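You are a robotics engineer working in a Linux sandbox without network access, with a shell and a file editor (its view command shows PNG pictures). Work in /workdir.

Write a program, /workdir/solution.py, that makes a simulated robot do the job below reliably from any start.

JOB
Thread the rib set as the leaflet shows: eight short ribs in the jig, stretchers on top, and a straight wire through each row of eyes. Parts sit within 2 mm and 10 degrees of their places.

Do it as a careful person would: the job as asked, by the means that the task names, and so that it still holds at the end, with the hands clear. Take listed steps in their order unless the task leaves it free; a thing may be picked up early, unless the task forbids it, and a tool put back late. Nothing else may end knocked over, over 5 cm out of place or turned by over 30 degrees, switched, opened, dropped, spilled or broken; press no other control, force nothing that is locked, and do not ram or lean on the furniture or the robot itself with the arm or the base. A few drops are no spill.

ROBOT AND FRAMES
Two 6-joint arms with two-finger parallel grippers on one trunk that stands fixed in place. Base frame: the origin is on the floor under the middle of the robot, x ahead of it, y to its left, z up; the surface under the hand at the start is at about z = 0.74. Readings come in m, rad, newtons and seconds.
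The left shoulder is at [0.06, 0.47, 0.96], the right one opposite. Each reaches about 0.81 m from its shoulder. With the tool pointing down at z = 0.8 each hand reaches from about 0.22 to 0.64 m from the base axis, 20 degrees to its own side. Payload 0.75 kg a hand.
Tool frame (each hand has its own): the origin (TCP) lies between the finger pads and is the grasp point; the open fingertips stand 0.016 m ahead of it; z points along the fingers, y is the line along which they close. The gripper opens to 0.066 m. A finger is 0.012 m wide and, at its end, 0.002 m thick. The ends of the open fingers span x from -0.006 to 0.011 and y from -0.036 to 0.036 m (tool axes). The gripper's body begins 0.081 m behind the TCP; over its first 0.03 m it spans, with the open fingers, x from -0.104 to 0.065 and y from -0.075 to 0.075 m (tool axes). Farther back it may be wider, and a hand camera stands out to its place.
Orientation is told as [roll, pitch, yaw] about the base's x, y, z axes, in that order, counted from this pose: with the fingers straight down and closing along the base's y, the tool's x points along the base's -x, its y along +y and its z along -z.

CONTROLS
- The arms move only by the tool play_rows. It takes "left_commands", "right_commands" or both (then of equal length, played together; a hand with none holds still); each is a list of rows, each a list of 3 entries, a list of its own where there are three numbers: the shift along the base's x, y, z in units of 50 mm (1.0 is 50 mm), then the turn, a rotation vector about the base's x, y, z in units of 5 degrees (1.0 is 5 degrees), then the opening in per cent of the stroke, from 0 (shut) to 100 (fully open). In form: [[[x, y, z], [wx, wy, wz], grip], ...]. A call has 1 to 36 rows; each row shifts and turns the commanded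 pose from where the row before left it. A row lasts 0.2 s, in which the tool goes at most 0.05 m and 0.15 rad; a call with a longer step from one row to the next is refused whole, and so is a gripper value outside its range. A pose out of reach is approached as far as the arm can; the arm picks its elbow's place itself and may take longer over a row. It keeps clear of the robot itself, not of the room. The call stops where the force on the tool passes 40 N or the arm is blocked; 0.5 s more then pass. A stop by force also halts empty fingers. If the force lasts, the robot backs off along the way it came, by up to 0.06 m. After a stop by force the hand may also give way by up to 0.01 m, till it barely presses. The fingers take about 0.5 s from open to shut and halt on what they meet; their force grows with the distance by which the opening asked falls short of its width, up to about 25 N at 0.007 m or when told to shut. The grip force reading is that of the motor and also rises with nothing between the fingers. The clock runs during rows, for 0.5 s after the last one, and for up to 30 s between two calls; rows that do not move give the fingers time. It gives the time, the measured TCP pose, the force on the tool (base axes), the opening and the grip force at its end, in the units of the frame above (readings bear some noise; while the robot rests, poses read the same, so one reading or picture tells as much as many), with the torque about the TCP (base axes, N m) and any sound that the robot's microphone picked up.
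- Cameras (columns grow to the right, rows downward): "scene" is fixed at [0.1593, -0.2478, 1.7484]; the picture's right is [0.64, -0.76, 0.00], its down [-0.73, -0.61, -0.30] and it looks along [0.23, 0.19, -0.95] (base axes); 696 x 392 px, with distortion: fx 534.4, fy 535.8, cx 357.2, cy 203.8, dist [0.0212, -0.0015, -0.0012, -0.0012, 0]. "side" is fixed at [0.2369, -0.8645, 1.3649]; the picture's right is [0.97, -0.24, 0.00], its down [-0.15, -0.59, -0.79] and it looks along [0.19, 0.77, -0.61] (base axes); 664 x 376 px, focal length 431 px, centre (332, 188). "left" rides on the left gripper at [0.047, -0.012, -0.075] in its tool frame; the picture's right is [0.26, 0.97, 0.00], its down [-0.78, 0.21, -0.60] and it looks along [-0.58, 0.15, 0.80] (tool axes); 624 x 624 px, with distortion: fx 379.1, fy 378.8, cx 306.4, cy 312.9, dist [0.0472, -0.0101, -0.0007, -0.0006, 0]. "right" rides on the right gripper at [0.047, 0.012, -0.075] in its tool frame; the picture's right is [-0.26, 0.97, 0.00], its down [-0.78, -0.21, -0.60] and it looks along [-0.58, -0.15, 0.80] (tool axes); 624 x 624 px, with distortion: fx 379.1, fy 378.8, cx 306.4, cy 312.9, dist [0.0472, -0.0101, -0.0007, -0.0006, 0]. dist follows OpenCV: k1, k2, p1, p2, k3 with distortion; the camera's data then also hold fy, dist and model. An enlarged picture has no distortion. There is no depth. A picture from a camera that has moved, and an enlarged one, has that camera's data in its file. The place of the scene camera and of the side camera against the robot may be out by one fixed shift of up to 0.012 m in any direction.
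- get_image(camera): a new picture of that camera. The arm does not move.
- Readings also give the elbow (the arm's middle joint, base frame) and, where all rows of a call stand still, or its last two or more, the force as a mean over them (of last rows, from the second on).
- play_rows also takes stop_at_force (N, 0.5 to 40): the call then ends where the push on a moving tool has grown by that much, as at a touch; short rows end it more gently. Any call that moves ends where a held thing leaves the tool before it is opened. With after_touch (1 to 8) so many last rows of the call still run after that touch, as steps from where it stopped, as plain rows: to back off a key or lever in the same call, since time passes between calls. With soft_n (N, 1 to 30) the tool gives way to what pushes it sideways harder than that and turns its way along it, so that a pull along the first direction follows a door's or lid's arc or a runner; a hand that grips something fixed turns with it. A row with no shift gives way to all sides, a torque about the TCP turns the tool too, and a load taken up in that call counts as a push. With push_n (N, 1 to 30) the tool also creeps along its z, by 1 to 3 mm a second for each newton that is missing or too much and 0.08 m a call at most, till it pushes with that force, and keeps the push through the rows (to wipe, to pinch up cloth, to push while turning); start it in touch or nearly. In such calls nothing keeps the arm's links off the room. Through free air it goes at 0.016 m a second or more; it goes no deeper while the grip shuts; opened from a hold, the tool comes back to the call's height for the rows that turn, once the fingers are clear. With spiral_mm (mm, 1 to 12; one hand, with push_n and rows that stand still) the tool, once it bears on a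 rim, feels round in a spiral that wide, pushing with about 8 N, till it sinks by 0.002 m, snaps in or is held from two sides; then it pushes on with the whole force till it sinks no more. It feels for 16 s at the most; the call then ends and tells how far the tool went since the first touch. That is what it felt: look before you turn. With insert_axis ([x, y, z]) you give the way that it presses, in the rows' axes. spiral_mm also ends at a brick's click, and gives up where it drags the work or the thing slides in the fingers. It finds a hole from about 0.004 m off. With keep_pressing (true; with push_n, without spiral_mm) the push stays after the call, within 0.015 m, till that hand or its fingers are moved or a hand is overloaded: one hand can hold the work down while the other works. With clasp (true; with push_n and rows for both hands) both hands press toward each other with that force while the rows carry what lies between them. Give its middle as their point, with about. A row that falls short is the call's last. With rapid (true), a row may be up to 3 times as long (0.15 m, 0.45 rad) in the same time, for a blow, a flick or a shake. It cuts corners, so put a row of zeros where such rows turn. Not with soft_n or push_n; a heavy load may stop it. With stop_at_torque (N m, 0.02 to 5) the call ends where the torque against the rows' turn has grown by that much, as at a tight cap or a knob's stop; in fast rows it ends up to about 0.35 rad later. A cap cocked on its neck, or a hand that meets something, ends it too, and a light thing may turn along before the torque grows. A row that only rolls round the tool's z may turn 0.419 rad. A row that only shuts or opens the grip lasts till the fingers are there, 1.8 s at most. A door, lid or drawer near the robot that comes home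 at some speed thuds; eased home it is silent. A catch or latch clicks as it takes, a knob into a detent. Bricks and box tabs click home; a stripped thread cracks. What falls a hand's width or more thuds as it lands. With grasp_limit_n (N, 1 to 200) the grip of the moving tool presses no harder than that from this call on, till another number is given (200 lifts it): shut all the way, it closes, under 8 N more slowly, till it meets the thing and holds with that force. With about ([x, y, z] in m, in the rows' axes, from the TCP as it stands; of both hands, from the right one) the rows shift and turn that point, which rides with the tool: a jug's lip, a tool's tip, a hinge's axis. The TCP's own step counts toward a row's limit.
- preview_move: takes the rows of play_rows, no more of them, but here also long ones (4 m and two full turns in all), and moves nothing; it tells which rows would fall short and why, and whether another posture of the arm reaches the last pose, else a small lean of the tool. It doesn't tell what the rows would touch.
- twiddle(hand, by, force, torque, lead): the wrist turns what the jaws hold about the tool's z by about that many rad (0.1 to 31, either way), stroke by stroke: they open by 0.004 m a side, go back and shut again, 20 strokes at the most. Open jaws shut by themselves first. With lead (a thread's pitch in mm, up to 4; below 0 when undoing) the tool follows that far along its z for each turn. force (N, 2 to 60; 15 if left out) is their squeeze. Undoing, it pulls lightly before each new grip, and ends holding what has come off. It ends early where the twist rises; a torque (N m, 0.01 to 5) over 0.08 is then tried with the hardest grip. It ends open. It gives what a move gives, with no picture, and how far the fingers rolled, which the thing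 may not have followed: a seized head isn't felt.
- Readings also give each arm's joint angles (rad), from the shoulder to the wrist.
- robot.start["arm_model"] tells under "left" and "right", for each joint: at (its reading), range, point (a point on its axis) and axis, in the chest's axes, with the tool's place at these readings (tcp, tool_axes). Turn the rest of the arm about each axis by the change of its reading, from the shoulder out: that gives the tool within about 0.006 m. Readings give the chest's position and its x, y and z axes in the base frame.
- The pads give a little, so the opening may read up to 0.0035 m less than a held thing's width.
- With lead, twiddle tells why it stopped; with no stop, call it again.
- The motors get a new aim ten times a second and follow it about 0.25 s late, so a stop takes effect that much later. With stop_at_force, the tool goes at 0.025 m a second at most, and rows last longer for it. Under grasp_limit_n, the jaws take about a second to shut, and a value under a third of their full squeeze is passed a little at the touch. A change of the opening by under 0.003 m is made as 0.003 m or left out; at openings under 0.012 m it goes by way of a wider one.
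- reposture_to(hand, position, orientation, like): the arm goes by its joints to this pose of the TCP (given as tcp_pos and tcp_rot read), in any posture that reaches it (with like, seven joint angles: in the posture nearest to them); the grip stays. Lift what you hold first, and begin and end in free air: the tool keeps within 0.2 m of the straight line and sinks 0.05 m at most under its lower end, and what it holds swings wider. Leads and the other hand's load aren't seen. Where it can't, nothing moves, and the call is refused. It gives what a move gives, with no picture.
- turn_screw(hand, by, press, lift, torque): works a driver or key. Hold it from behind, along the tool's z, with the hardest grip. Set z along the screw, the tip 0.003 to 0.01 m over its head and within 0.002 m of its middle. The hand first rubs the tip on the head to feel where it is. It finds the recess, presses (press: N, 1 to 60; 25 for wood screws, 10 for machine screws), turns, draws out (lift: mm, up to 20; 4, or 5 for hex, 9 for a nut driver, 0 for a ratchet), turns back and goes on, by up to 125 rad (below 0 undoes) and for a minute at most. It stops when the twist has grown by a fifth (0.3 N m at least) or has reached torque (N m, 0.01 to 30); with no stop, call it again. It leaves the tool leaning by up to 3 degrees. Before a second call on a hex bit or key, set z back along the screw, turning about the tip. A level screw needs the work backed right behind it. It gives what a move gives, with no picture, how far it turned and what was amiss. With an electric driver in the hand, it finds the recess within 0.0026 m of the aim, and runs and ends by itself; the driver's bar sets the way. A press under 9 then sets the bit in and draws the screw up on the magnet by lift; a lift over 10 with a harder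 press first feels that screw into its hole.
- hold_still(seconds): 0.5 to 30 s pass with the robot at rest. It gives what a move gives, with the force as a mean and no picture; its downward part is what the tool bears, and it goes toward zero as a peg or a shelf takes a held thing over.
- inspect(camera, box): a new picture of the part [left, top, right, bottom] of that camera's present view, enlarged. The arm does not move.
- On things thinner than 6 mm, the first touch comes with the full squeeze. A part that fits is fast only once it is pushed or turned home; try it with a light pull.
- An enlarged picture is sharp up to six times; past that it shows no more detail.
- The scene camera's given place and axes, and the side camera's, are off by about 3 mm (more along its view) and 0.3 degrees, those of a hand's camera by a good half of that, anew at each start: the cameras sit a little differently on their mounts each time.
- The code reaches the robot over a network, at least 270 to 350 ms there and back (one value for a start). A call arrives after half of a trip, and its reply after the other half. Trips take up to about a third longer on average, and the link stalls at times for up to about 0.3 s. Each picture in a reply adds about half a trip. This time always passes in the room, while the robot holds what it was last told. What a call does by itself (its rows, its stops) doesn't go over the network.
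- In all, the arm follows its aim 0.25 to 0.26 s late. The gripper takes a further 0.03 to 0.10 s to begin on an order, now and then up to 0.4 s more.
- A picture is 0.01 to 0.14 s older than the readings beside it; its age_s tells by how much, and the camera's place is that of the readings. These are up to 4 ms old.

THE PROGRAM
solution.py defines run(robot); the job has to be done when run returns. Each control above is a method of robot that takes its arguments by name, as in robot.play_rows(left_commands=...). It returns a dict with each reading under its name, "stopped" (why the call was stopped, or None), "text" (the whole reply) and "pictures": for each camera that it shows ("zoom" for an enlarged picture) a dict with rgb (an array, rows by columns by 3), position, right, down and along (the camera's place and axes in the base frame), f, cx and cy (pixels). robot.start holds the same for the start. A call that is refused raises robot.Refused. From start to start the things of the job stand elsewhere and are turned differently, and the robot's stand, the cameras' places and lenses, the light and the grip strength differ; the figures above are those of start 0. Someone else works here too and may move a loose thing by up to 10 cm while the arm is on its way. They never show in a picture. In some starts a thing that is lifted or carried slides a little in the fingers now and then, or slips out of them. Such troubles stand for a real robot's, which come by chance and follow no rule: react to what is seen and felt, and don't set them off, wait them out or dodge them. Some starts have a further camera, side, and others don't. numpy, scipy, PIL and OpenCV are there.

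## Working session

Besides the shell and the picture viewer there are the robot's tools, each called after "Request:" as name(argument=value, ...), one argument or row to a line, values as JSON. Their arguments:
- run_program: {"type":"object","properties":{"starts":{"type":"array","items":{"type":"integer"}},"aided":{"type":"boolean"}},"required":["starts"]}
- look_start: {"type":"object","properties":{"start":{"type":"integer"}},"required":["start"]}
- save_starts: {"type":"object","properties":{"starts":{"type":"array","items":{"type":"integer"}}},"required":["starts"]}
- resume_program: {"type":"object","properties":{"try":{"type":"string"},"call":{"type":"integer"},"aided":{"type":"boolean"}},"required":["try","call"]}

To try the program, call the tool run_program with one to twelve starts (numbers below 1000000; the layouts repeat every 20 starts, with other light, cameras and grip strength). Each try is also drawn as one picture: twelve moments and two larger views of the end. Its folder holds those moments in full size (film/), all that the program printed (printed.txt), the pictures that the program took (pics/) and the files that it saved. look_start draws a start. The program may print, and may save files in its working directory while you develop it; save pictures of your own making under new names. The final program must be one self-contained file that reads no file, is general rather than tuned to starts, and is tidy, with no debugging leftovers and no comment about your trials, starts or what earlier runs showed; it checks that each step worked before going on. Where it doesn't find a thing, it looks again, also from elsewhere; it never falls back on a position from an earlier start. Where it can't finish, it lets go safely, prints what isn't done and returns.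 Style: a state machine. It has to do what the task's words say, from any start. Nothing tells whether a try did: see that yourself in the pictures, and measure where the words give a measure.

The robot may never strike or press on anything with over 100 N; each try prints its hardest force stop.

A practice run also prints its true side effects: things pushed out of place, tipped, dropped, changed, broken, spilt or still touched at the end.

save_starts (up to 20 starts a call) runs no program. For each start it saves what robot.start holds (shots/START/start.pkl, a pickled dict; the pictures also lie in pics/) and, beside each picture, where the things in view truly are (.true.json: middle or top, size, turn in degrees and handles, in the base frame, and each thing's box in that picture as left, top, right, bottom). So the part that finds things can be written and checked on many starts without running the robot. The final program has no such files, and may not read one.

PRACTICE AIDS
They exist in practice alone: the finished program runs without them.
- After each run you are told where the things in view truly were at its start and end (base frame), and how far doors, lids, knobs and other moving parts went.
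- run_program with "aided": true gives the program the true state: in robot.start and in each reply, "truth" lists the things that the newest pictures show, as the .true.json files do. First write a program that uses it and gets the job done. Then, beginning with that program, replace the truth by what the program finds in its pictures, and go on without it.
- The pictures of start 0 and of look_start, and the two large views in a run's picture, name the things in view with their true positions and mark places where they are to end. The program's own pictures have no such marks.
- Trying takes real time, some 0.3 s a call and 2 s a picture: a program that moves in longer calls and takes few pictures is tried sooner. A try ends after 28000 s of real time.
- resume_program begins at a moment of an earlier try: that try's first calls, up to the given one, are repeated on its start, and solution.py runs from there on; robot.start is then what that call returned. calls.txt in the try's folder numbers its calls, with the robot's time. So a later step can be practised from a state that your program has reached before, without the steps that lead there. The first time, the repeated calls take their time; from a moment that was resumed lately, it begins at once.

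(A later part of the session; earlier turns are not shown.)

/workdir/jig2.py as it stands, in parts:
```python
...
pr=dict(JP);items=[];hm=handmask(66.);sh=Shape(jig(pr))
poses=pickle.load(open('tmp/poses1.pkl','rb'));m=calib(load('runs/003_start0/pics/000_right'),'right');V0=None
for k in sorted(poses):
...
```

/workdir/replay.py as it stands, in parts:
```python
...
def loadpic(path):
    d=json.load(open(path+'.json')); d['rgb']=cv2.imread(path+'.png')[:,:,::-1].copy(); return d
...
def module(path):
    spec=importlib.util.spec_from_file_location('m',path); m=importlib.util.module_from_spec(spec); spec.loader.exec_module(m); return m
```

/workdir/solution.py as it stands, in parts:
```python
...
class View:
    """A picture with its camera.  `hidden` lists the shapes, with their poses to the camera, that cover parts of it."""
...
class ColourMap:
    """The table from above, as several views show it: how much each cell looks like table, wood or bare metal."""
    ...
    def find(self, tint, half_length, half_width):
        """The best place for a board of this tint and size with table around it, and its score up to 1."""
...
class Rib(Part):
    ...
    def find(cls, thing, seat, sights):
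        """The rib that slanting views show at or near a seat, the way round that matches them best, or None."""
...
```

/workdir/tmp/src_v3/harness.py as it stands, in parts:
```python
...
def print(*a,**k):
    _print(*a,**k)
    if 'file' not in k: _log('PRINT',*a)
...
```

View /workdir/tmp/s3.png

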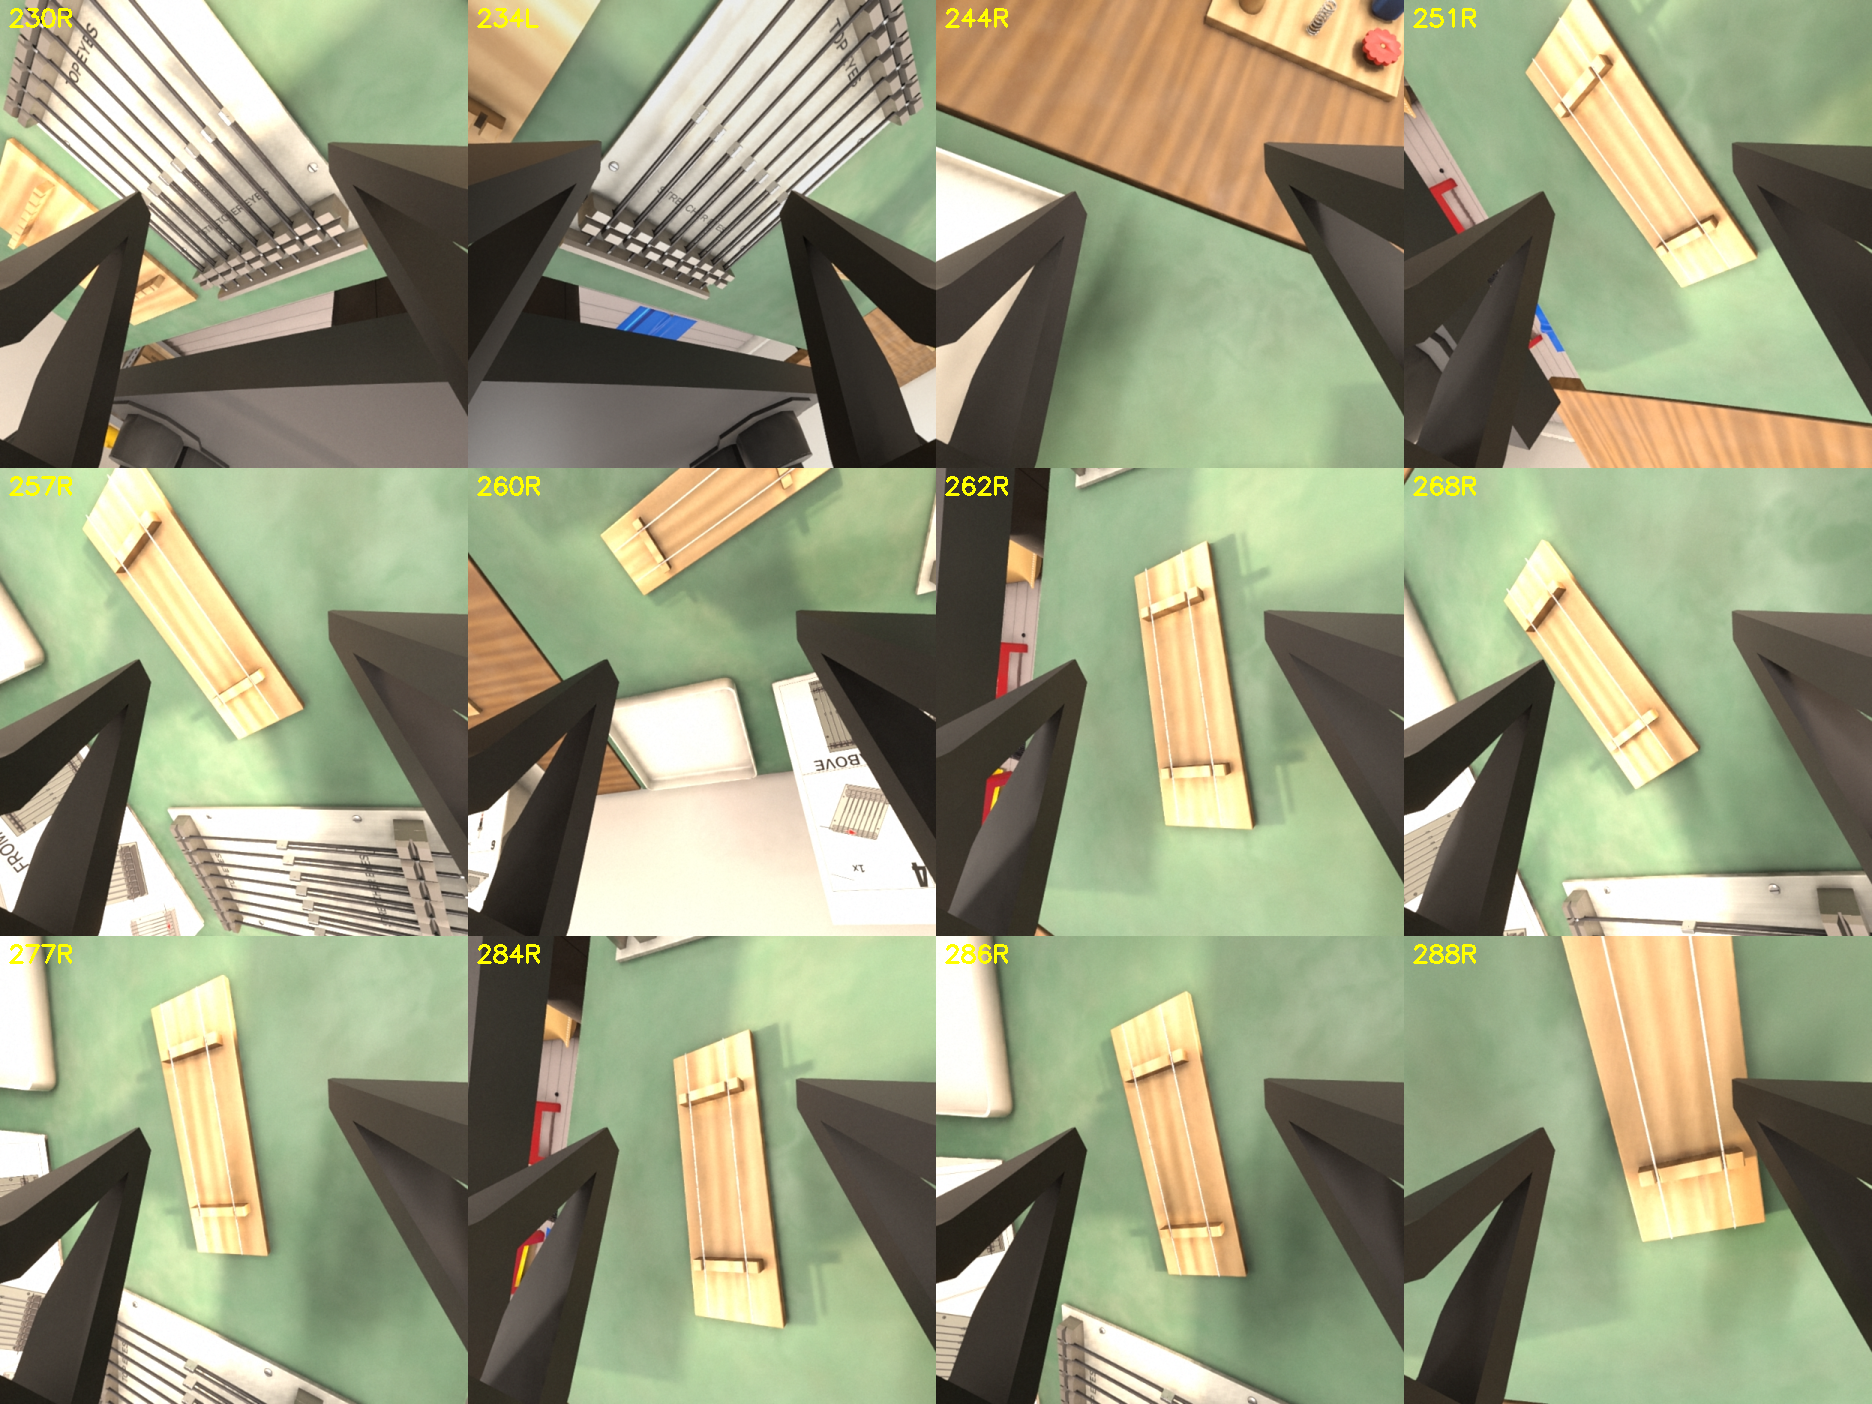

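```bash
cd /workdir && cat src/p2_vision.py
```

```text
# --------------------------------------------------------------------------------------------------------- vision

class View:
    """A picture with its camera.  `hidden` lists the shapes, with their poses to the camera, that cover parts of it."""

    def __init__(self, picture, place=None, hidden=()):
        self.rgb = np.asarray(picture["rgb"])
        self.height, self.width = self.rgb.shape[:2]
        self.f = np.array([picture["f"], picture.get("fy") or picture["f"]], float)
        self.centre = np.array([picture["cx"], picture["cy"]], float)
        self.dist = np.zeros(5) if picture.get("dist") is None else np.array(picture["dist"], float)
        self.place = self.stated_place(picture) if place is None else place
        self.hidden = list(hidden)
        self.tone = np.log(cv2.GaussianBlur(self.rgb.astype(np.float32), (0, 0), 0.7) + 60)
        self.arm = self.joints = None

    @staticmethod
    def stated_place(picture):
        axes = np.array([picture["right"], picture["down"], picture["along"]], float).T
        return pose(Rotation.from_matrix(axes).as_matrix(), np.array(picture["position"]) * 1000)

    def project(self, points):
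        x, y = np.moveaxis(points[..., :2] / np.maximum(points[..., 2:], 1e-3), -1, 0)
        r = np.minimum(x * x + y * y, 2.5)
        k1, k2, p1, p2, k3 = self.dist
        x, y, gain = np.clip(x, -5, 5), np.clip(y, -5, 5), 1 + r * (k1 + r * (k2 + r * k3))
        bent = [x * gain + 2 * p1 * x * y + p2 * (r + 2 * x * x), y * gain + p1 * (r + 2 * y * y) + 2 * p2 * x * y]
        return np.stack(bent, -1) * self.f + self.centre

    def inside(self, pixels, margin=3):
        return ((pixels > margin) & (pixels < (self.width - 1 - margin, self.height - 1 - margin))).all(-1)

    def shows(self, points, others=()):
        """Which of the points, given to the camera, are in the picture and not covered."""
        points = np.reshape(points, (-1, 3))
        depth = cast(self.hidden + list(others), points / np.maximum(points[:, 2:], 1e-3))[0]
        return (points[:, 2] > 15) & self.inside(self.project(points)) & (depth > points[:, 2] - 0.3)

    def motion(self, points, normals):
        """How far each point moves along its normal in the picture for a twist in the camera's frame."""
        pull = np.c_[normals, -(normals * points[:, :2]).sum(1) / points[:, 2]] * (self.f[0] / points[:, 2:])
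        return np.c_[pull, np.cross(points, pull)]

    def across(self, pixels, normals, reach):
        """The tones along each normal, from -reach to reach pixels."""
        offsets, along = np.arange(-reach, reach + 1), normals[:, ::-1] * (1, -1)
        return sum(sample(self.tone, (pixels + k * along)[:, None] + offsets[:, None] * normals[:, None])
                   for k in (-2, 0, 2)) / 3


def sample(image, pixels):
    pixels = pixels.astype(np.float32)
    return cv2.remap(image, pixels[..., 0], pixels[..., 1], cv2.INTER_LINEAR, borderMode=cv2.BORDER_REPLICATE)


def cast(scene, rays):
    """The depth, normal and stuff of the first solid that each ray (x, y, 1) meets."""
    depth, normal, stuff = np.full(len(rays), np.inf), np.zeros((len(rays), 3)), np.zeros(len(rays), int)
    for shape, place in scene:
        origin, local = inverse(place)[:3, 3], rays @ place[:3, :3]
        for corners, planes, what in shape.solids:
            seen = apply(place, corners)
            near = np.arange(len(rays) if seen[:, 2].max() > 1 else 0)
            if seen[:, 2].min() > 1:
                flat = seen[:, :2] / seen[:, 2:]
                (x0, y0), (x1, y1) = flat.min(0), flat.max(0)
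                near = np.flatnonzero((rays[:, 0] >= x0) & (rays[:, 0] <= x1) & (rays[:, 1] >= y0) & (rays[:, 1] <= y1))
            if len(near):
                slope = local[near] @ planes[:, :3].T
                slope[slope == 0] = 1e-12
                meet = -(planes[:, :3] @ origin + planes[:, 3]) / slope
                entries = np.where(slope < 0, meet, -np.inf)
                entry = entries.max(1)
                hit = (entry < np.where(slope > 0, meet, np.inf).min(1)) & (entry > 0) & (entry < depth[near])
                near = near[hit]
                depth[near], normal[near], stuff[near] = entry[hit], planes[entries[hit].argmax(1), :3], what
    return depth, normal, stuff


AGAINST_WOOD = np.array([1.6, 0.4, -1])     # a measure of light in which a grey gleam on a rod counts as dark


def edge_tables():
    """For each pair of stuffs: the change of tone across their edge where it is known, and whether to use the edge."""
    change, usable = np.zeros((7, 7, 3)), np.ones((7, 7), bool)
    lighter, warmer = np.ones(3) / 3 ** 0.5, np.array([2, -1, -1]) / 6 ** 0.5
    for dark in (ROD, FINGER):
        change[dark], change[:, dark] = lighter, -lighter
    change[NOTHING, WOOD], change[WOOD, NOTHING] = warmer, -warmer
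    change[ROD, WOOD], change[WOOD, ROD] = AGAINST_WOOD, -AGAINST_WOOD
    usable[MASK] = usable[:, MASK] = usable[FINGER, FINGER] = usable[ROD, ROD] = False
    return change, usable


TONE_CHANGE, USABLE = edge_tables()


class Edges:
    """Points on those edges of a shape that a view should show."""

    def __init__(self, view, shape, place, others, gap=7):
        self.view = view
        a, b = apply(place, shape.edges[:, 0]), apply(place, shape.edges[:, 1])
        low, high = np.zeros(len(a)), np.ones(len(a))
        (left, top), (right, bottom) = -view.centre / view.f, ((view.width, view.height) - view.centre) / view.f
        for plane in ((0, 0, 1, -15), (1, 0, -left, 0), (-1, 0, right, 0), (0, 1, -top, 0), (0, -1, bottom, 0)):
            da, db = a @ plane[:3] + plane[3], b @ plane[:3] + plane[3]
            cross = da / np.where(da == db, 1e-9, da - db)
            low, high = np.where(da < 0, np.maximum(low, cross), low), np.where(db < 0, np.minimum(high, cross), high)
            high[(da < 0) & (db < 0)] = -1
        a, b = (a + (b - a) * low[:, None])[high > low], (a + (b - a) * high[:, None])[high > low]
        span = (b[:, :2] / b[:, 2:] - a[:, :2] / a[:, 2:]) * view.f[0]
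        length = np.linalg.norm(span, axis=1)
        count = np.where(length > 4, np.maximum(1, length // gap), 0).astype(int)
        i = np.repeat(np.arange(len(a)), count)
        part = (np.arange(len(i)) - np.repeat(np.cumsum(count) - count, count) + 0.5) / count[i]
        part = part * a[i, 2] / (part * a[i, 2] + (1 - part) * b[i, 2])
        points, normals = a[i] + (b - a)[i] * part[:, None], span[i, ::-1] * (-1, 1) / length[i, None]
        aside = np.c_[normals, np.zeros(len(i))] / view.f[0]
        at_foot = (shape.base == PLATE) & (np.abs(apply(inverse(place), points)[:, 2]) < 1e-6)
        margin = np.where(at_foot, 6, 1.5)[:, None]     # the thin plate's lower edge blurs into its upper one
        rays = np.concatenate([points / points[:, 2:] + aside * step for step in (-margin, -0.02, 0.02, margin)])
        depth, face, stuff = cast([(shape, place), *others, *view.hidden], rays)
        depth, face, stuff = depth.reshape(4, -1), face.reshape(4, -1, 3), stuff.reshape(4, -1)
        alike, flat = stuff[:-1] == stuff[1:], np.abs(face[:-1] - face[1:]).sum(2) < 0.3
        keep = (np.abs(depth[1:3].min(0) - points[:, 2]) < 0.5) & alike[0] & alike[2]
        keep &= (~alike[1] & ~at_foot) | (flat[0] & ~flat[1] & flat[2])
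        keep &= USABLE[stuff[1], stuff[2]] & view.inside(view.project(points))
        self.points, self.normals = apply(inverse(place), points[keep]), normals[keep]
        self.pixels, self.stuff = view.project(points[keep]), stuff[1:3, keep]

    def __len__(self):
        return len(self.points)

    def strength(self, reach):
        """How much of an edge of the right kind there is at each offset from -reach - 1 to reach + 1."""
        tones = self.view.across(self.pixels, self.normals, reach + 2)
        step, wanted = tones[:, 2:] - tones[:, :-2], TONE_CHANGE[self.stuff[0], self.stuff[1]]
        signed = np.einsum("ijk,ik->ij", step, wanted)
        return np.where(wanted.any(1)[:, None], signed, np.linalg.norm(step, axis=2)) / 1.73


class Ridges:
    """Points on the axis of a wire where a view should show it, as a thin bright line."""

    def __init__(self, view, shape, place, others, stations=np.arange(3 - WIRE_END, WIRE_END - 2)):
        points = np.outer(stations, (1, 0, 0))
        self.shown = view.shows(apply(place, points), others)
        self.view, self.points = view, points[self.shown]
        seen = apply(place, self.points)
        self.pixels = view.project(seen)
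        along = view.project(seen + place[:3, 0]) - self.pixels
        self.normals = along[:, ::-1] * (-1, 1) / np.linalg.norm(along, axis=1, keepdims=True)
        self.flank = np.minimum(np.rint(WIRE_RADIUS * view.f[0] / seen[:, 2] + 1.5), 12).astype(int)

    def __len__(self):
        return len(self.points)

    def strength(self, reach):
        """How much brighter than both its flanks each offset from -reach - 1 to reach + 1 is."""
        light = self.view.across(self.pixels, self.normals, reach + 13) @ (-0.5, 0, 1.5)     # steel is bluer than wood
        rows, at = np.arange(len(light))[:, None], np.arange(12, 2 * reach + 15)
        flanks = [light[rows, at + way * self.flank[:, None]] for way in (-1, 1)]
        return light[:, at] - np.maximum(*flanks)


def wire_end(view, place, way, others):
    """How far a wire's end at this side reaches past where `place` has it, or None if the view doesn't show that."""
    past = np.arange(-30, 30, 0.25)
    line = Ridges(view, None, place, others, way * (WIRE_END + past))
    if len(line) < 40:
        return None
    past, bright = past[line.shown], line.strength(1).max(1)
    last = np.cumsum(np.minimum(bright, 0.14) - 0.07).argmax()
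    clear = 10 < last < len(past) - 10 and past[last + 10] - past[last - 10] < 5.5
    return past[last] - 0.4 if clear else None


def joint_gap(view, place, others):
    """How far along a rib its joint, a gap in the dark rod, lies from where `place` has it; None if it doesn't show."""
    past, pattern = np.arange(-40, 40, 0.25), np.r_[[-1 / 32] * 16, [1 / 46] * 46, [-1 / 32] * 16]
    points = apply(place, np.outer(past, (1, 0, 0)))
    tones, shown = sample(view.tone, view.project(points)[None])[0], view.shows(points, others)
    if shown.sum() < 100:
        return None
    odd = np.minimum(np.linalg.norm(tones - np.median(tones[shown], 0), axis=1) / 0.4, 1)
    score = np.nan_to_num(np.convolve(np.where(shown, odd, np.nan), pattern, "valid"))
    return past[score.argmax()] + (len(pattern) - 1) / 8 if score.max() > 0.5 else None


def dark_band(view, place, stations, others):
    """How much darker than both its sides a band along a rib is, and how wide it is."""
    points, offsets = apply(place, np.outer(stations, (1, 0, 0))), np.arange(-5, 9.1, 0.5)
    up = np.cross(points, place[:3, 0])
    up *= np.sign(up @ place[:3, 2])[:, None] / np.linalg.norm(up, axis=1, keepdims=True)
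    grid = points + offsets[:, None, None] * up
    shown = view.shows(grid, others).reshape(len(offsets), -1).all(0)
    if shown.sum() < 5:
        return np.nan, np.nan
    tones = np.median(sample(view.tone, view.project(grid))[:, shown], axis=1)
    light = tones @ AGAINST_WOOD
    ground = min(light[:6].max(), light[-6:].max())
    depth = max(ground - light.min(), 1e-3)
    return depth, 0.5 * np.clip(4 * (ground - light) / depth - 1.2, 0, 1).sum()


def summits(strength):
    middle = strength[:, 1:-1]
    return np.where((middle > strength[:, :-2]) & (middle >= strength[:, 2:]), middle, 0)


def candidates(strength, reach):
    """The offsets of the four strongest peaks on each line, and how much each can be trusted."""
    peaks, rows = summits(strength), np.arange(len(strength))[:, None]
    order = np.argsort(-peaks, 1)[:, :4]
    a, b, c = (strength[rows, order + k] for k in range(3))
    fine = np.clip(0.5 * (a - c) / np.minimum(a - 2 * b + c, -1e-6), -0.5, 0.5)
    return order - reach + fine, np.clip((peaks[rows, order] - 0.012) / 0.04, 0, 1)


def search(strength, motion, reach, rng):
    """The unit-normal step that lays the points on the strongest peaks, by a cross-entropy search."""
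    chosen = rng.permutation(len(motion))[:400]
    score = np.sqrt(np.clip((summits(strength[chosen]) - 0.012) / 0.12, 0, 1)).astype(np.float32)
    motion, offsets = motion[chosen].astype(np.float32), np.arange(2 * reach + 1)
    pool = rng.normal(size=(2500, 6)) * 1.3
    for blur in np.geomspace(max(reach / 6, 1.5), 1.2, 7):
        soft = (score[:, None] * np.exp(-0.5 * ((offsets[:, None] - offsets) / blur) ** 2).astype(np.float32)).max(2)
        soft -= 0.7 * soft.mean(1, keepdims=True)
        soft[:, [0, -1]] = 0
        at = np.clip(np.rint(pool.astype(np.float32) @ motion.T).astype(int) + reach, 0, 2 * reach)
        value = soft.ravel()[at + np.arange(len(soft)) * len(offsets)].mean(1) - 0.002 * (pool ** 2).sum(1)
        best = pool[np.argsort(-value)[:40]]
        step = np.linalg.cholesky(np.linalg.inv(motion.T @ motion / len(motion) / (0.45 * blur) ** 2 + 4 * np.eye(6)))
        pool = np.r_[best, np.repeat(best, 20, 0) + rng.normal(size=(800, 6)) @ step.T]
    return best[0]


class Fit:
    """Fits a shape to one or more views, from a guess of its pose with a covariance in the shape's own frame.

    `sights` pairs each view with the pose of the guess's frame to its camera.  `share` is the part of the expected
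    edges that was found, and `weakest` that part among the edges that fix the worst-supported direction.
    """

    TRUST = 1.5     # in one edge point, per square pixel

    def __init__(self, shape, sights, guess, cov, others=(), kind=Edges, seed=0):
        self.shape, self.sights, self.others, self.kind = shape, sights, others, kind
        self.pose, self.info, self.count, self.share, self.weakest = guess, np.zeros((6, 6)), 0, 0.0, 0.0
        rng, prior = np.random.default_rng(seed), np.linalg.inv(cov)
        for scale in (1, 0.3):
            marks, root = self.marks(), np.linalg.cholesky(cov) * scale
            if not marks:
                return
            motion = self.motion(marks) @ root
            reach = int(min(70, 3.2 * np.percentile(np.linalg.norm(motion, axis=1), 85)))
            if reach > 3:
                strength = np.concatenate([part.strength(reach + 2) for part, _ in marks])
                self.pose = self.pose @ from_twist(root @ search(strength, motion, reach + 2, rng))
        for reach in (5, 3):
            marks = self.marks()
            if not marks:
                return
            offsets, trust = candidates(np.concatenate([part.strength(reach) for part, _ in marks]), reach)
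            for width in np.maximum(np.array([0.6, 0.45, 0.33, 0.25, 0.2]) * reach, 1):
                miss = offsets - self.moved(marks)[:, None]
                weight = trust / (1 + (miss / width) ** 2) ** 2
                miss, weight = miss[np.arange(len(miss)), weight.argmax(1)], weight.max(1)
                motion = self.motion(marks)
                self.info = self.TRUST * motion.T @ (motion * weight[:, None])
                pull = self.TRUST * motion.T @ (weight * miss) - prior @ to_twist(inverse(guess) @ self.pose)
                self.pose = self.pose @ from_twist(np.linalg.solve(self.info + prior, pull))
        self.count, self.share = len(weight), weight.mean()
        self.weakest = eigh(self.info + prior, self.TRUST * motion.T @ motion + prior, eigvals_only=True)[0]

    def marks(self):
        marks = [(self.kind(view, self.shape, frame @ self.pose, [(s, frame @ t) for s, t in self.others]), frame)
                 for view, frame in self.sights]
        return [(part, frame) for part, frame in marks if len(part) > 3]

    def motion(self, marks):
        return np.concatenate([part.view.motion(apply(frame @ self.pose, part.points), part.normals)
                               @ adjoint(frame @ self.pose) for part, frame in marks])

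    def moved(self, marks):
        return np.concatenate([((part.view.project(apply(frame @ self.pose, part.points)) - part.pixels)
                                * part.normals).sum(1) for part, frame in marks])


class ColourMap:
    """The table from above, as several views show it: how much each cell looks like table, wood or bare metal."""

    CELL, CORNER, SIZE = 4.0, np.array([130.0, -680.0]), (160, 330)
    TINTS = {"table": (0.0, 0.0), "wood": (0.62, -0.2), "metal": (0.33, 0.24)}      # red and blue, against the table

    def __init__(self, views):
        cells = self.CORNER + self.CELL * np.stack(np.indices(self.SIZE), -1)
        ground = np.dstack([cells, np.full(self.SIZE, TABLE + 7)])
        self.votes = {name: np.zeros(self.SIZE, np.float32) for name in self.TINTS}
        total = np.full(self.SIZE, 0.3, np.float32)
        for view in views:
            points = apply(inverse(view.place), ground)
            colour = np.log(sample(cv2.blur(view.rgb, (3, 3)), view.project(points)) + 4.0)
            tint, light = colour[..., [0, 2]] - colour[..., [1]], colour[..., 1]
            seen = view.shows(points).reshape(self.SIZE)
            green = seen & (tint[..., 0] < -0.18) & (tint[..., 1] < -0.08) & (light > 3.8)
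            if green.sum() < 200:
                continue
            tint, light = tint - np.median(tint[green], 0), light - np.median(light[green])
            away = np.stack([np.linalg.norm(tint - centre, axis=-1) for centre in self.TINTS.values()])
            seen &= (away.min(0) < 0.25) & (light > np.where(away.argmin(0) == 2, -0.1, -0.6))
            for k, name in enumerate(self.TINTS):
                self.votes[name] += seen & (away.argmin(0) == k)
            total += seen
        for name in self.TINTS:
            self.votes[name] /= total

    def find(self, tint, half_length, half_width):
        """The best place for a board of this tint and size with table around it, and its score up to 1."""
        radius = int((np.hypot(half_length, half_width) + 30) / self.CELL)
        grid = self.CELL * (np.stack(np.indices((2 * radius + 1,) * 2), -1) - radius)
        inner = 2 * self.votes[tint] - sum(self.votes.values())
        outer = self.votes["table"] - self.votes[tint]
        best = (-1, None)
        for angle in np.arange(-90, 90, 2.5):
            beyond = (np.abs(grid @ turn("z", angle)[:2, :2]) - (half_length, half_width)).max(-1)
            score = sum(0.5 * cv2.filter2D(votes, -1, (part / part.sum()).astype(np.float32), borderType=0)
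                        for votes, part in ((inner, beyond < -2), (outer, (beyond > 2) & (beyond < 26))))
            if score.max() > best[0]:
                x, y = self.CORNER + self.CELL * np.array(np.unravel_index(score.argmax(), self.SIZE))
                best = (float(score.max()), shift(x, y, TABLE) @ turn("z", angle))
        return best
```

```bash
cd /workdir && sed -n '/^class Thing/,/^class Part/p' src/p4_parts.py src/p3_arm.py | head -220; grep -n "^class\|^def " src/p3_arm.py src/p4_parts.py src/p1_shapes.py
```

```text
class Thing:
    """The jig or a holder.  `rough` is its pose by a search of the table, and `rest` its pose by all sightings since.

    `stay` counts the places at which a search has found it.
    """

    def __init__(self, name, shape, tint, half_size, cover=None):
        self.name, self.shape, self.tint, self.half_size = name, shape, tint, half_size
        self.bare = Shape([(corners, stuff) for corners, _, stuff in shape.solids if stuff != MASK])
        self.cover = cover or self.bare
        self.rough, self.rest, self.stay, self.wander = None, None, 0, 0.0

    def place_by(self, colours):
        """Takes a new rough pose from a colour map, and tells whether that shows one."""
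        score, rough = colours.find(self.tint, *self.half_size)
        if score > 0.45:
            self.rough, self.rest, self.stay, self.wander = rough, rough, self.stay + 1, 100.0
        return score > 0.45

    def disturb(self, mm):
        """Allows for its having slid about this far."""
        self.wander += mm ** 2


class Sighting:
    """A thing as an arm sees it in one posture, and how the arm's unknown errors would shift it."""

    FIXED = np.r_[[0.015] * 3, [0.025] * 3, [1.0] * 3, [0.005] * 3, [1.5] * 3, [0.004] * 3]
    SMOOTH = np.r_[0.001, 0.002, 0.002, 0.003, 0.003, 0.003, [0.3] * 3, [0.001] * 3]
    SCALE = np.array([0.7, 0.4, 0.4, 0.7, 0.6, 1.2])
    SLIDE, SEAT, TABLE_HEIGHT = spread((1, 1, 0), (0, 0, 0.004)), spread(0.3, 0.001), spread((0, 0, 3), 0)

    def __init__(self, thing, arm, joints):
        tool, jacobian = arm.chain(joints)
        back = inverse(thing.rough)
        moving = np.c_[adjoint(back @ shift(*tool[:3, 3])) @ jacobian, adjoint(back @ tool)]
        self.fixed = np.c_[moving, adjoint(back @ shift(*arm.shoulder))] * self.FIXED
        self.smooth, self.posture = moving * self.SMOOTH, joints / self.SCALE
        self.arm, self.thing, self.stay, self.wander = arm, thing, thing.stay, thing.wander

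    def standing(self, other):
        """The covariance with another sighting that comes from where the things truly stand."""
        same = other.thing is self.thing and other.stay == self.stay
        return self.TABLE_HEIGHT + same * (self.SEAT + self.SLIDE * min(self.wander, other.wander))

    def shared(self, other):
        """The whole covariance with another sighting."""
        cov = self.standing(other)
        if other.arm is self.arm:
            alike = np.exp(-0.5 * np.sum((self.posture - other.posture) ** 2))
            cov += self.fixed @ other.fixed.T + alike * self.smooth @ other.smooth.T
        return cov


class Atlas:
    """A Gaussian process over all sightings: it tells where a thing stands by an arm's readings, in any posture."""

    SURE = 6.0          # the doubt up to which a hand may go close

    def __init__(self):
        self.sightings, self.cov, self.values = [], np.zeros((0, 0)), np.zeros(0)

    def links(self, sighting):
        return np.hstack([np.zeros((6, 0))] + [sighting.shared(other) for other in self.sightings])

    def expect(self, thing, arm, joints):
        """The thing's pose by this arm's readings, and its covariance in the thing's own frame."""
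        sighting = Sighting(thing, arm, joints)
        links, cov = self.links(sighting), sighting.shared(sighting)
        gain = cho_solve(self.factor, links.T).T if self.sightings else links
        return thing.rough @ from_twist(gain @ self.values), cov - gain @ links.T

    def add(self, thing, arm, joints, place, cov):
        sighting = Sighting(thing, arm, joints)
        links = self.links(sighting)
        self.cov = np.block([[self.cov, links.T], [links, sighting.shared(sighting) + cov]])
        self.values = np.r_[self.values, to_twist(inverse(thing.rough) @ place)]
        self.factor = cho_factor(self.cov)
        self.sightings.append(sighting)
        standing = np.hstack([sighting.standing(other) for other in self.sightings])
        thing.rest = thing.rough @ from_twist(standing @ cho_solve(self.factor, self.values))

    def goal(self, thing, arm, relative):
        """The reading at which the arm's tool truly has this pose in the thing's frame."""
        joints = arm.solve(thing.rest @ relative)
        for _ in range(2):
            goal = self.expect(thing, arm, joints)[0] @ relative
            joints = arm.solve(goal)
        return goal

    def hand(self, thing, arm):
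        """The tool's true pose in the thing's frame."""
        return inverse(self.expect(thing, arm, arm.joints)[0]) @ arm.tool

    def doubt(self, thing, arm, joints):
        """About how many mm the thing may stand from where this arm expects it."""
        return np.sqrt(np.trace(self.expect(thing, arm, joints)[1][:3, :3]))

    def sight(self, thing, view):
        """Fits the thing in a hand's view and learns from that.  Gives the thing's pose to the camera, or None."""
        place, cov = self.expect(thing, view.arm, view.joints)
        frame, near_hand = inverse(view.place) @ place, inverse(place) @ view.arm.chain(view.joints)[0]
        unsure, fits = self.doubt(thing, view.arm, view.joints) > self.SURE, []
        for slide in (0, 4, 8, 12) if unsure else (0, 4):
            doubt = 1.5 * cov + carry(near_hand, spread(0.4, 0.002)) + Sighting.SLIDE * slide ** 2
            fits.append(Fit(thing.shape, [(view, frame)], np.eye(4), doubt, seed=slide))
            if fits[-1].share > 0.65 + 0.1 * unsure and fits[-1].weakest > 0.45:
                break
        fit = max(fits, key=lambda fit: fit.share)
        moved = np.linalg.norm((fit.pose @ near_hand - near_hand)[:3, 3])
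        least = (80, 0.62, 0.37) if unsure else (25, 0.55, 0.3 if moved > 4 else 0)
        if np.any(np.less((fit.count, fit.share, fit.weakest), least)):
            return None
        noise = np.linalg.inv(fit.info + np.linalg.inv(spread(50, 0.2))) + carry(near_hand, spread(0.12, 0.0008))
        step = to_twist(fit.pose)
        if step @ np.linalg.solve(cov + noise, step) > 30:
            thing.disturb(np.hypot(moved, step[5] / 0.004))
        self.add(thing, view.arm, view.joints, place @ fit.pose, noise)
        return frame @ fit.pose
src/p3_arm.py:16:def line(start, goal):
src/p3_arm.py:22:class Trouble(Exception):
src/p3_arm.py:26:class Servo:
src/p3_arm.py:62:class Arm:
src/p3_arm.py:259:class Thing:
src/p3_arm.py:283:class Sighting:
src/p3_arm.py:313:class Atlas:
src/p4_parts.py:5:class Part:
src/p4_parts.py:49:class Rib(Part):
src/p4_parts.py:87:class Wire(Part):
src/p4_parts.py:122:def jig_seat(slot):
src/p4_parts.py:126:def wire_seat(row):
src/p4_parts.py:131:def feeding(row, hold, roll, depth, rise, dip=0.0, aside=0.0):
src/p1_shapes.py:22:def pose(rot=None, at=(0, 0, 0)):
src/p1_shapes.py:30:def shift(x=0, y=0, z=0):
src/p1_shapes.py:34:def spin(axis, rad):
src/p1_shapes.py:42:def turn(axis, degrees):
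src/p1_shapes.py:46:def inverse(t):
src/p1_shapes.py:50:def apply(t, points):
src/p1_shapes.py:54:def rotvec(rot):
src/p1_shapes.py:58:def from_twist(x):
src/p1_shapes.py:62:def to_twist(t):
src/p1_shapes.py:66:def adjoint(t):
src/p1_shapes.py:73:def spread(mm, rad):
src/p1_shapes.py:78:def carry(t, cov):
src/p1_shapes.py:101:class Shape:
src/p1_shapes.py:120:def block(x0, x1, y0, y1, z0, z1, lead=0, cut=(0, 0, 0, 0)):
src/p1_shapes.py:126:def rod(x0, x1, z, radius):
src/p1_shapes.py:131:def eye(x, z):
src/p1_shapes.py:135:def teeth(slots, half_slot, half_length):
src/p1_shapes.py:141:def rib_mask(y, z, way=1):
src/p1_shapes.py:147:def jig_shape():
src/p1_shapes.py:161:def rack_shape():
src/p1_shapes.py:170:def wire_rack_shape():
src/p1_shapes.py:179:def finger_solids(width, stuff, margin=0.0):
src/p1_shapes.py:186:def knuckle_solids(width):
src/p1_shapes.py:193:def hand_mask(width):
```

```bash
cd /workdir && sed -n 1,175p src/p3_arm.py
```

```text
# ----------------------------------------------------------------------------------------------------------- arms

DOWN = pose(np.diag([-1.0, 1, -1]))         # the tool at roll, pitch and yaw zero
UPPER_ARM, FOREARM, HAND = np.array([59.55, 0, 300]), 300.0, 199.75
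JOINT_LOW, JOINT_HIGH = np.array([-2.9, -1.7, 0.5, -2.9, 0.2, -2.95]), np.array([2.9, 1.19, 2.9, 2.9, 2.1, 2.95])
STROKE, FULL_SQUEEZE = 66.0, 200
FINGERTIPS = [(0, y, FINGER_END) for y in (-36, 36)]
GRIPPER_BODY = [(x, y, -81) for x in (-104, 65) for y in (-75, 75)]
ATTITUDES = [turn("z", yaw) @ turn("x", roll) @ turn("y", lean) @ DOWN
             for yaw in range(0, 360, 30) for roll in (-20, 0, 20) for lean in (0, 15, 30, 45)]
PLATFORM_EDGE, PLATFORM_TOP = 186.0, 833.0  # the robot's own, between the shoulders


def line(start, goal):
    step = rotvec(start[:3, :3].T @ goal[:3, :3])
    return [pose(start[:3, :3] @ Rotation.from_rotvec(step * s).as_matrix(), (1 - s) * start[:3, 3] + s * goal[:3, 3])
            for s in np.linspace(0, 1, 9)]


class Trouble(Exception):
    """A step did not go as planned."""


class Servo:
    """A Kalman filter for how far the joints rest from their aims: sag, an unknown start and friction."""

    START, FRICTION, LOADED = slice(5, 11), slice(11, 17), 17
    LEAST_STEP = np.array([0.7, 1.2, 1.6, 1.3, 1.8, 1.6]) / 1000    # for which a joint is worth moving

    def __init__(self):
        self.state = np.r_[15, 7, 12, 5, 7, np.zeros(6), 4.5, 13, 7, 2.2, 2.3, 4.7, 9] / 1000
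        self.cov = np.diag(np.r_[[0.005] * 5, np.zeros(6), 0.3 * self.state[11:]] ** 2)

    def terms(self, joints, ways, tool, jacobian):
        """The joints' distance from their aims per unit of the state, after they have moved in these ways."""
        terms = np.zeros((6, len(self.state)))
        reach = np.array([np.cos(joints[0]), np.sin(joints[0]), 0]) @ tool[:3, 2]
        terms[1, 0] = np.sin(joints[1] + 0.196)
        terms[1, 1] = terms[2, 2] = np.sin(joints[1] + joints[2])
        terms[2, 3], terms[3:5, 4] = reach, -jacobian[2, 3:5] / HAND
        terms[:, self.FRICTION] = -np.diag(ways)
        terms[1, self.LOADED] = -ways[1] * (terms[1, :2] @ (0.88, 0.41) - 1)
        terms[:, self.START] = np.linalg.solve(jacobian, block_diag(np.eye(3), tool[:3, :3]))
        return terms

    def restart(self, tool, jacobian, doubt):
        slack = block_diag(np.eye(3), tool[:3, :3].T) @ jacobian * self.state[self.FRICTION] * doubt
        self.state[self.START], self.cov[self.START], self.cov[:, self.START] = 0, 0, 0
        self.cov[self.START, self.START] = slack @ slack.T + spread(1.5 * doubt, 0.003 * doubt)

    def learn(self, terms, lag, moved):
        self.cov[self.START, self.START] += spread(0, 0.001)
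        for row, value, noise in zip(terms[moved], lag[moved], 2.5 * self.LEAST_STEP[moved]):
            miss, gain = value - row @ self.state, self.cov @ row
            variance = max(row @ gain + noise ** 2, miss ** 2 / 9)
            self.state += gain * miss / variance
            self.cov -= np.outer(gain, gain) / variance


class Arm:
    """One arm with its camera.  Its poses are those of its own readings."""

    def __init__(self, robot, name):
        self.robot, self.name, self.side = robot, name, 1 if name == "left" else -1
        self.shoulder = np.array([60.0, 470 * self.side, 960])
        axes = [[0.256 * self.side, -0.776, -0.577], [0.967, 0.206 * self.side, 0.152 * self.side], [0, -0.597, 0.802]]
        self.mount = pose(Rotation.from_matrix(axes).as_matrix(), (47.2, -12.5 * self.side, -74.9))
        self.servo, self.load, self.mate, self.squeeze, self.calibrated = Servo(), None, None, FULL_SQUEEZE, False
        self.read(robot.start)
        self.opening = self.width
        self.rebase(1)

    def read(self, reply):
        rot = Rotation.from_euler("xyz", reply[self.name + "_tcp_rot"]).as_matrix()
        self.tool = pose(rot, 1000 * np.array(reply[self.name + "_tcp_pos"])) @ DOWN
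        self.joints = self.solve(self.tool)
        self.width = 1000 * reply[self.name + "_gripper_width"]

    def chain(self, q):
        """The tool's pose and its Jacobian at these joint angles."""
        rot, at, axes, points = np.eye(3), self.shoulder, [], []
        for axis, angle, link in zip((2, 1, 1, 2, 1, 2), q, (0, UPPER_ARM, (0, 0, FOREARM), 0, 0, (0, 0, HAND))):
            axes.append(rot[:, axis])
            points.append(at)
            rot = rot @ spin(axis, angle)
            at = at + rot @ (np.zeros(3) + link)
        return pose(rot, at), np.r_[np.cross(axes, at - np.array(points)).T, np.array(axes).T]

    def solve(self, tool):
        """The joint angles for a pose, with the elbow up; out of reach, the elbow's angle falls below its limit."""
        wrist = tool[:3, 3] - HAND * tool[:3, 2] - self.shoulder
        upper, crank = np.linalg.norm(UPPER_ARM), np.arctan2(UPPER_ARM[0], UPPER_ARM[2])
        cosine = (wrist @ wrist - upper ** 2 - FOREARM ** 2) / (2 * upper * FOREARM)
        bend = np.arccos(np.clip(cosine, -1, 1)) - max(cosine - 1, 0)
        waist = np.arctan2(wrist[1], wrist[0])
        lift = np.arctan2(np.hypot(*wrist[:2]), wrist[2]) - crank
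        lift -= np.arctan2(FOREARM * np.sin(bend), upper + FOREARM * np.cos(bend))
        rest = (spin(2, waist) @ spin(1, lift + bend + crank)).T @ tool[:3, :3]
        return np.array([waist, lift, bend + crank, np.arctan2(rest[1, 2], rest[0, 2]),
                         np.arccos(np.clip(rest[2, 2], -1, 1)), np.arctan2(rest[2, 1], -rest[2, 0])])

    def room(self, *tools):
        """How far the joints stay from their limits at these poses, in rad."""
        joints = np.array([self.solve(tool) for tool in tools])
        return np.minimum(joints - JOINT_LOW, (JOINT_HIGH - joints) * (1, 3, 1, 1, 1, 1)).min()

    def terms(self, joints, ways):
        return self.servo.terms(joints, ways, *self.chain(joints))

    def aim_for(self, joints, ways):
        return self.chain(joints - self.terms(joints, ways) @ self.servo.state)[0]

    def rebase(self, doubt):
        """Starts afresh from the reading, where the commanded pose is not known."""
        self.ways = np.zeros(6)
        self.servo.restart(*self.chain(self.joints), doubt)
        self.aim = self.aim_for(self.joints, self.ways)

    def headroom(self, tool):
        """How far the hand and its load pass above the things on the table and above the robot's platform."""
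        points = apply(tool, FINGERTIPS + GRIPPER_BODY + (list(self.load.ends()) if self.load else []))
        return (points[:, 2] - np.where(points[:, 0] < PLATFORM_EDGE + 30, PLATFORM_TOP + 25, TABLE + 55)).min()

    def arc(self, goal):
        """Poses along a line in joint space, raised where too low; by way of an upright hand if that has more room."""
        start, end, arcs = self.joints, self.solve(goal), []
        upright = [np.array([q[0], 0.15, 1.6, 0, 1.39, np.clip(q[3] + q[5], -2.8, 2.8)]) for q in (start, end)]
        for stops in ([start, end], [start, *upright, end]):
            tools = [self.chain(q)[0] for a, b in zip(stops, stops[1:]) for q in np.linspace(a, b, 25)]
            lifts = np.maximum([-self.headroom(tool) for tool in tools], 0)
            lifts = gaussian_filter1d(maximum_filter1d(lifts, 7), 1.5, mode="nearest")
            arcs.append([shift(z=lift) @ tool for lift, tool in zip(lifts, tools)])
            if self.room(*arcs[-1]) > -0.05:
                break
        return max(arcs, key=lambda arc: self.room(*arc))

    def timed(self, tools, pace):
        """Joint angles, row by row, along these poses, with a gentle start and end."""
        path = np.array([self.solve(tool) for tool in tools])
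        if np.abs(np.diff(path, axis=0)).max() > 1 or path[:, 2].min() < 0.35:
            raise Trouble(f"the {self.name} arm has no way to its goal")
        steps = [to_twist(inverse(a) @ b).reshape(2, 3) for a, b in zip(tools, tools[1:])]
        along = np.r_[0, np.cumsum((np.linalg.norm(steps, axis=2) / (pace, 0.11)).max(1) + 1e-6)]
        ramp = min(3.0, np.sqrt(along[-1]) + 1)
        speed = np.minimum(1, (np.arange(int(np.ceil(along[-1] + ramp))) + 0.5) / ramp)
        parts = np.r_[0, np.cumsum(speed * speed[::-1])]
        return np.array([np.interp(parts * along[-1] / parts[-1], along, angles) for angles in path.T]).T

    def rows_along(self, tools, pace):
        """Command rows along the poses, each aim led ahead of its joint by what sag and friction will take."""
        rows, path = [], self.timed(tools, pace)
        steps = np.diff(path, axis=0)
        trend = steps * (np.abs(steps).sum() / np.maximum(np.abs(steps).sum(1, keepdims=True), 1e-9))
        for joints, self.ways in zip(path[1:], np.sign(trend) * (np.abs(trend) > Servo.LEAST_STEP)):
            aim = self.aim_for(joints, self.ways)
            move, twist = aim[:3, 3] - self.aim[:3, 3], rotvec(aim[:3, :3] @ self.aim[:3, :3].T)
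            count = int(max(np.linalg.norm(move) / 49, np.linalg.norm(twist) / 0.148)) + 1
            move, degrees = np.round(move / count, 1), np.round(np.degrees(twist) / count, 2)   # the rows' resolution
            rows += [[(move / 50).tolist(), (degrees / 5).tolist(), self.percent()]] * count
            self.aim = pose(Rotation.from_rotvec(np.radians(count * degrees)).as_matrix() @ self.aim[:3, :3],
                            self.aim[:3, 3] + count * move)
        return rows

    def percent(self):
        return float(np.clip(100 * self.opening / STROKE, 0, 100))

    def play(self, rows):
        for first in range(0, len(rows), 36):
            commands = {self.name + "_commands": rows[first:first + 36]}
            reply = self.robot.play_rows(grasp_limit_n=self.squeeze, **commands)
            self.read(reply)
            self.mate.read(reply)
            fault = reply["stopped"] or ("out of reach" if "out of reach" in reply["text"] else "")
```

```bash
cd /workdir && cat > tmp/cm1.py <<'E'
import sys; sys.path.insert(0,'/workdir')
from replay import *
m=module('/workdir/solution.py')
d='runs/045_start421821/pics/'
def V(n): return m.View(loadpic(d+n))
def show(cm):
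    im=np.dstack([cm.votes['metal'],cm.votes['table'],cm.votes['wood']]); return cv2.resize((im*255).astype(np.uint8)[::-1,::-1],None,fx=2,fy=2,interpolation=cv2.INTER_NEAREST)
import glob,os
print([os.path.basename(f) for f in sorted(glob.glob(d+'*.png')) if 'scene' in f or 'side' in f])
ims=[]
for names in (['000_scene','000_side','000_left','000_right'],['246_scene','247_side','249_right'],['246_scene','247_side','249_right','254_left','260_right'],['279_scene','280_side','282_right']):
    cm=m.ColourMap([V(n) for n in names]); s,p=cm.find('wood',115,37.5); print(names,round(s,2),p[:3,3].round(),np.degrees(np.arctan2(p[1,0],p[0,0])).round(1)); ims.append(show(cm))
cv2.imwrite('tmp/cm.png',np.vstack([np.hstack(ims[:2]),np.hstack(ims[2:])]))
a=[cv2.imread(d+n+'.png') for n in ('000_scene','000_side','246_scene','247_side')]
a=[cv2.resize(x,(696,392)) for x in a]
cv2.imwrite('tmp/cm2.png',np.vstack([np.hstack(a[:2]),np.hstack(a[2:])]))
E
python3 tmp/cm1.py
```

```text
['000_scene.png', '000_side.png', '246_scene.png', '247_side.png', '279_scene.png', '280_side.png']
['000_scene', '000_side', '000_left', '000_right'] 0.52 [ 338. -644.  740.] 0.0
['246_scene', '247_side', '249_right'] 0.58 [ 402. -316.  740.] -65.0
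['246_scene', '247_side', '249_right', '254_left', '260_right'] 0.61 [ 398. -312.  740.] -70.0
['279_scene', '280_side', '282_right'] 0.54 [ 402. -316.  740.] -65.0
```

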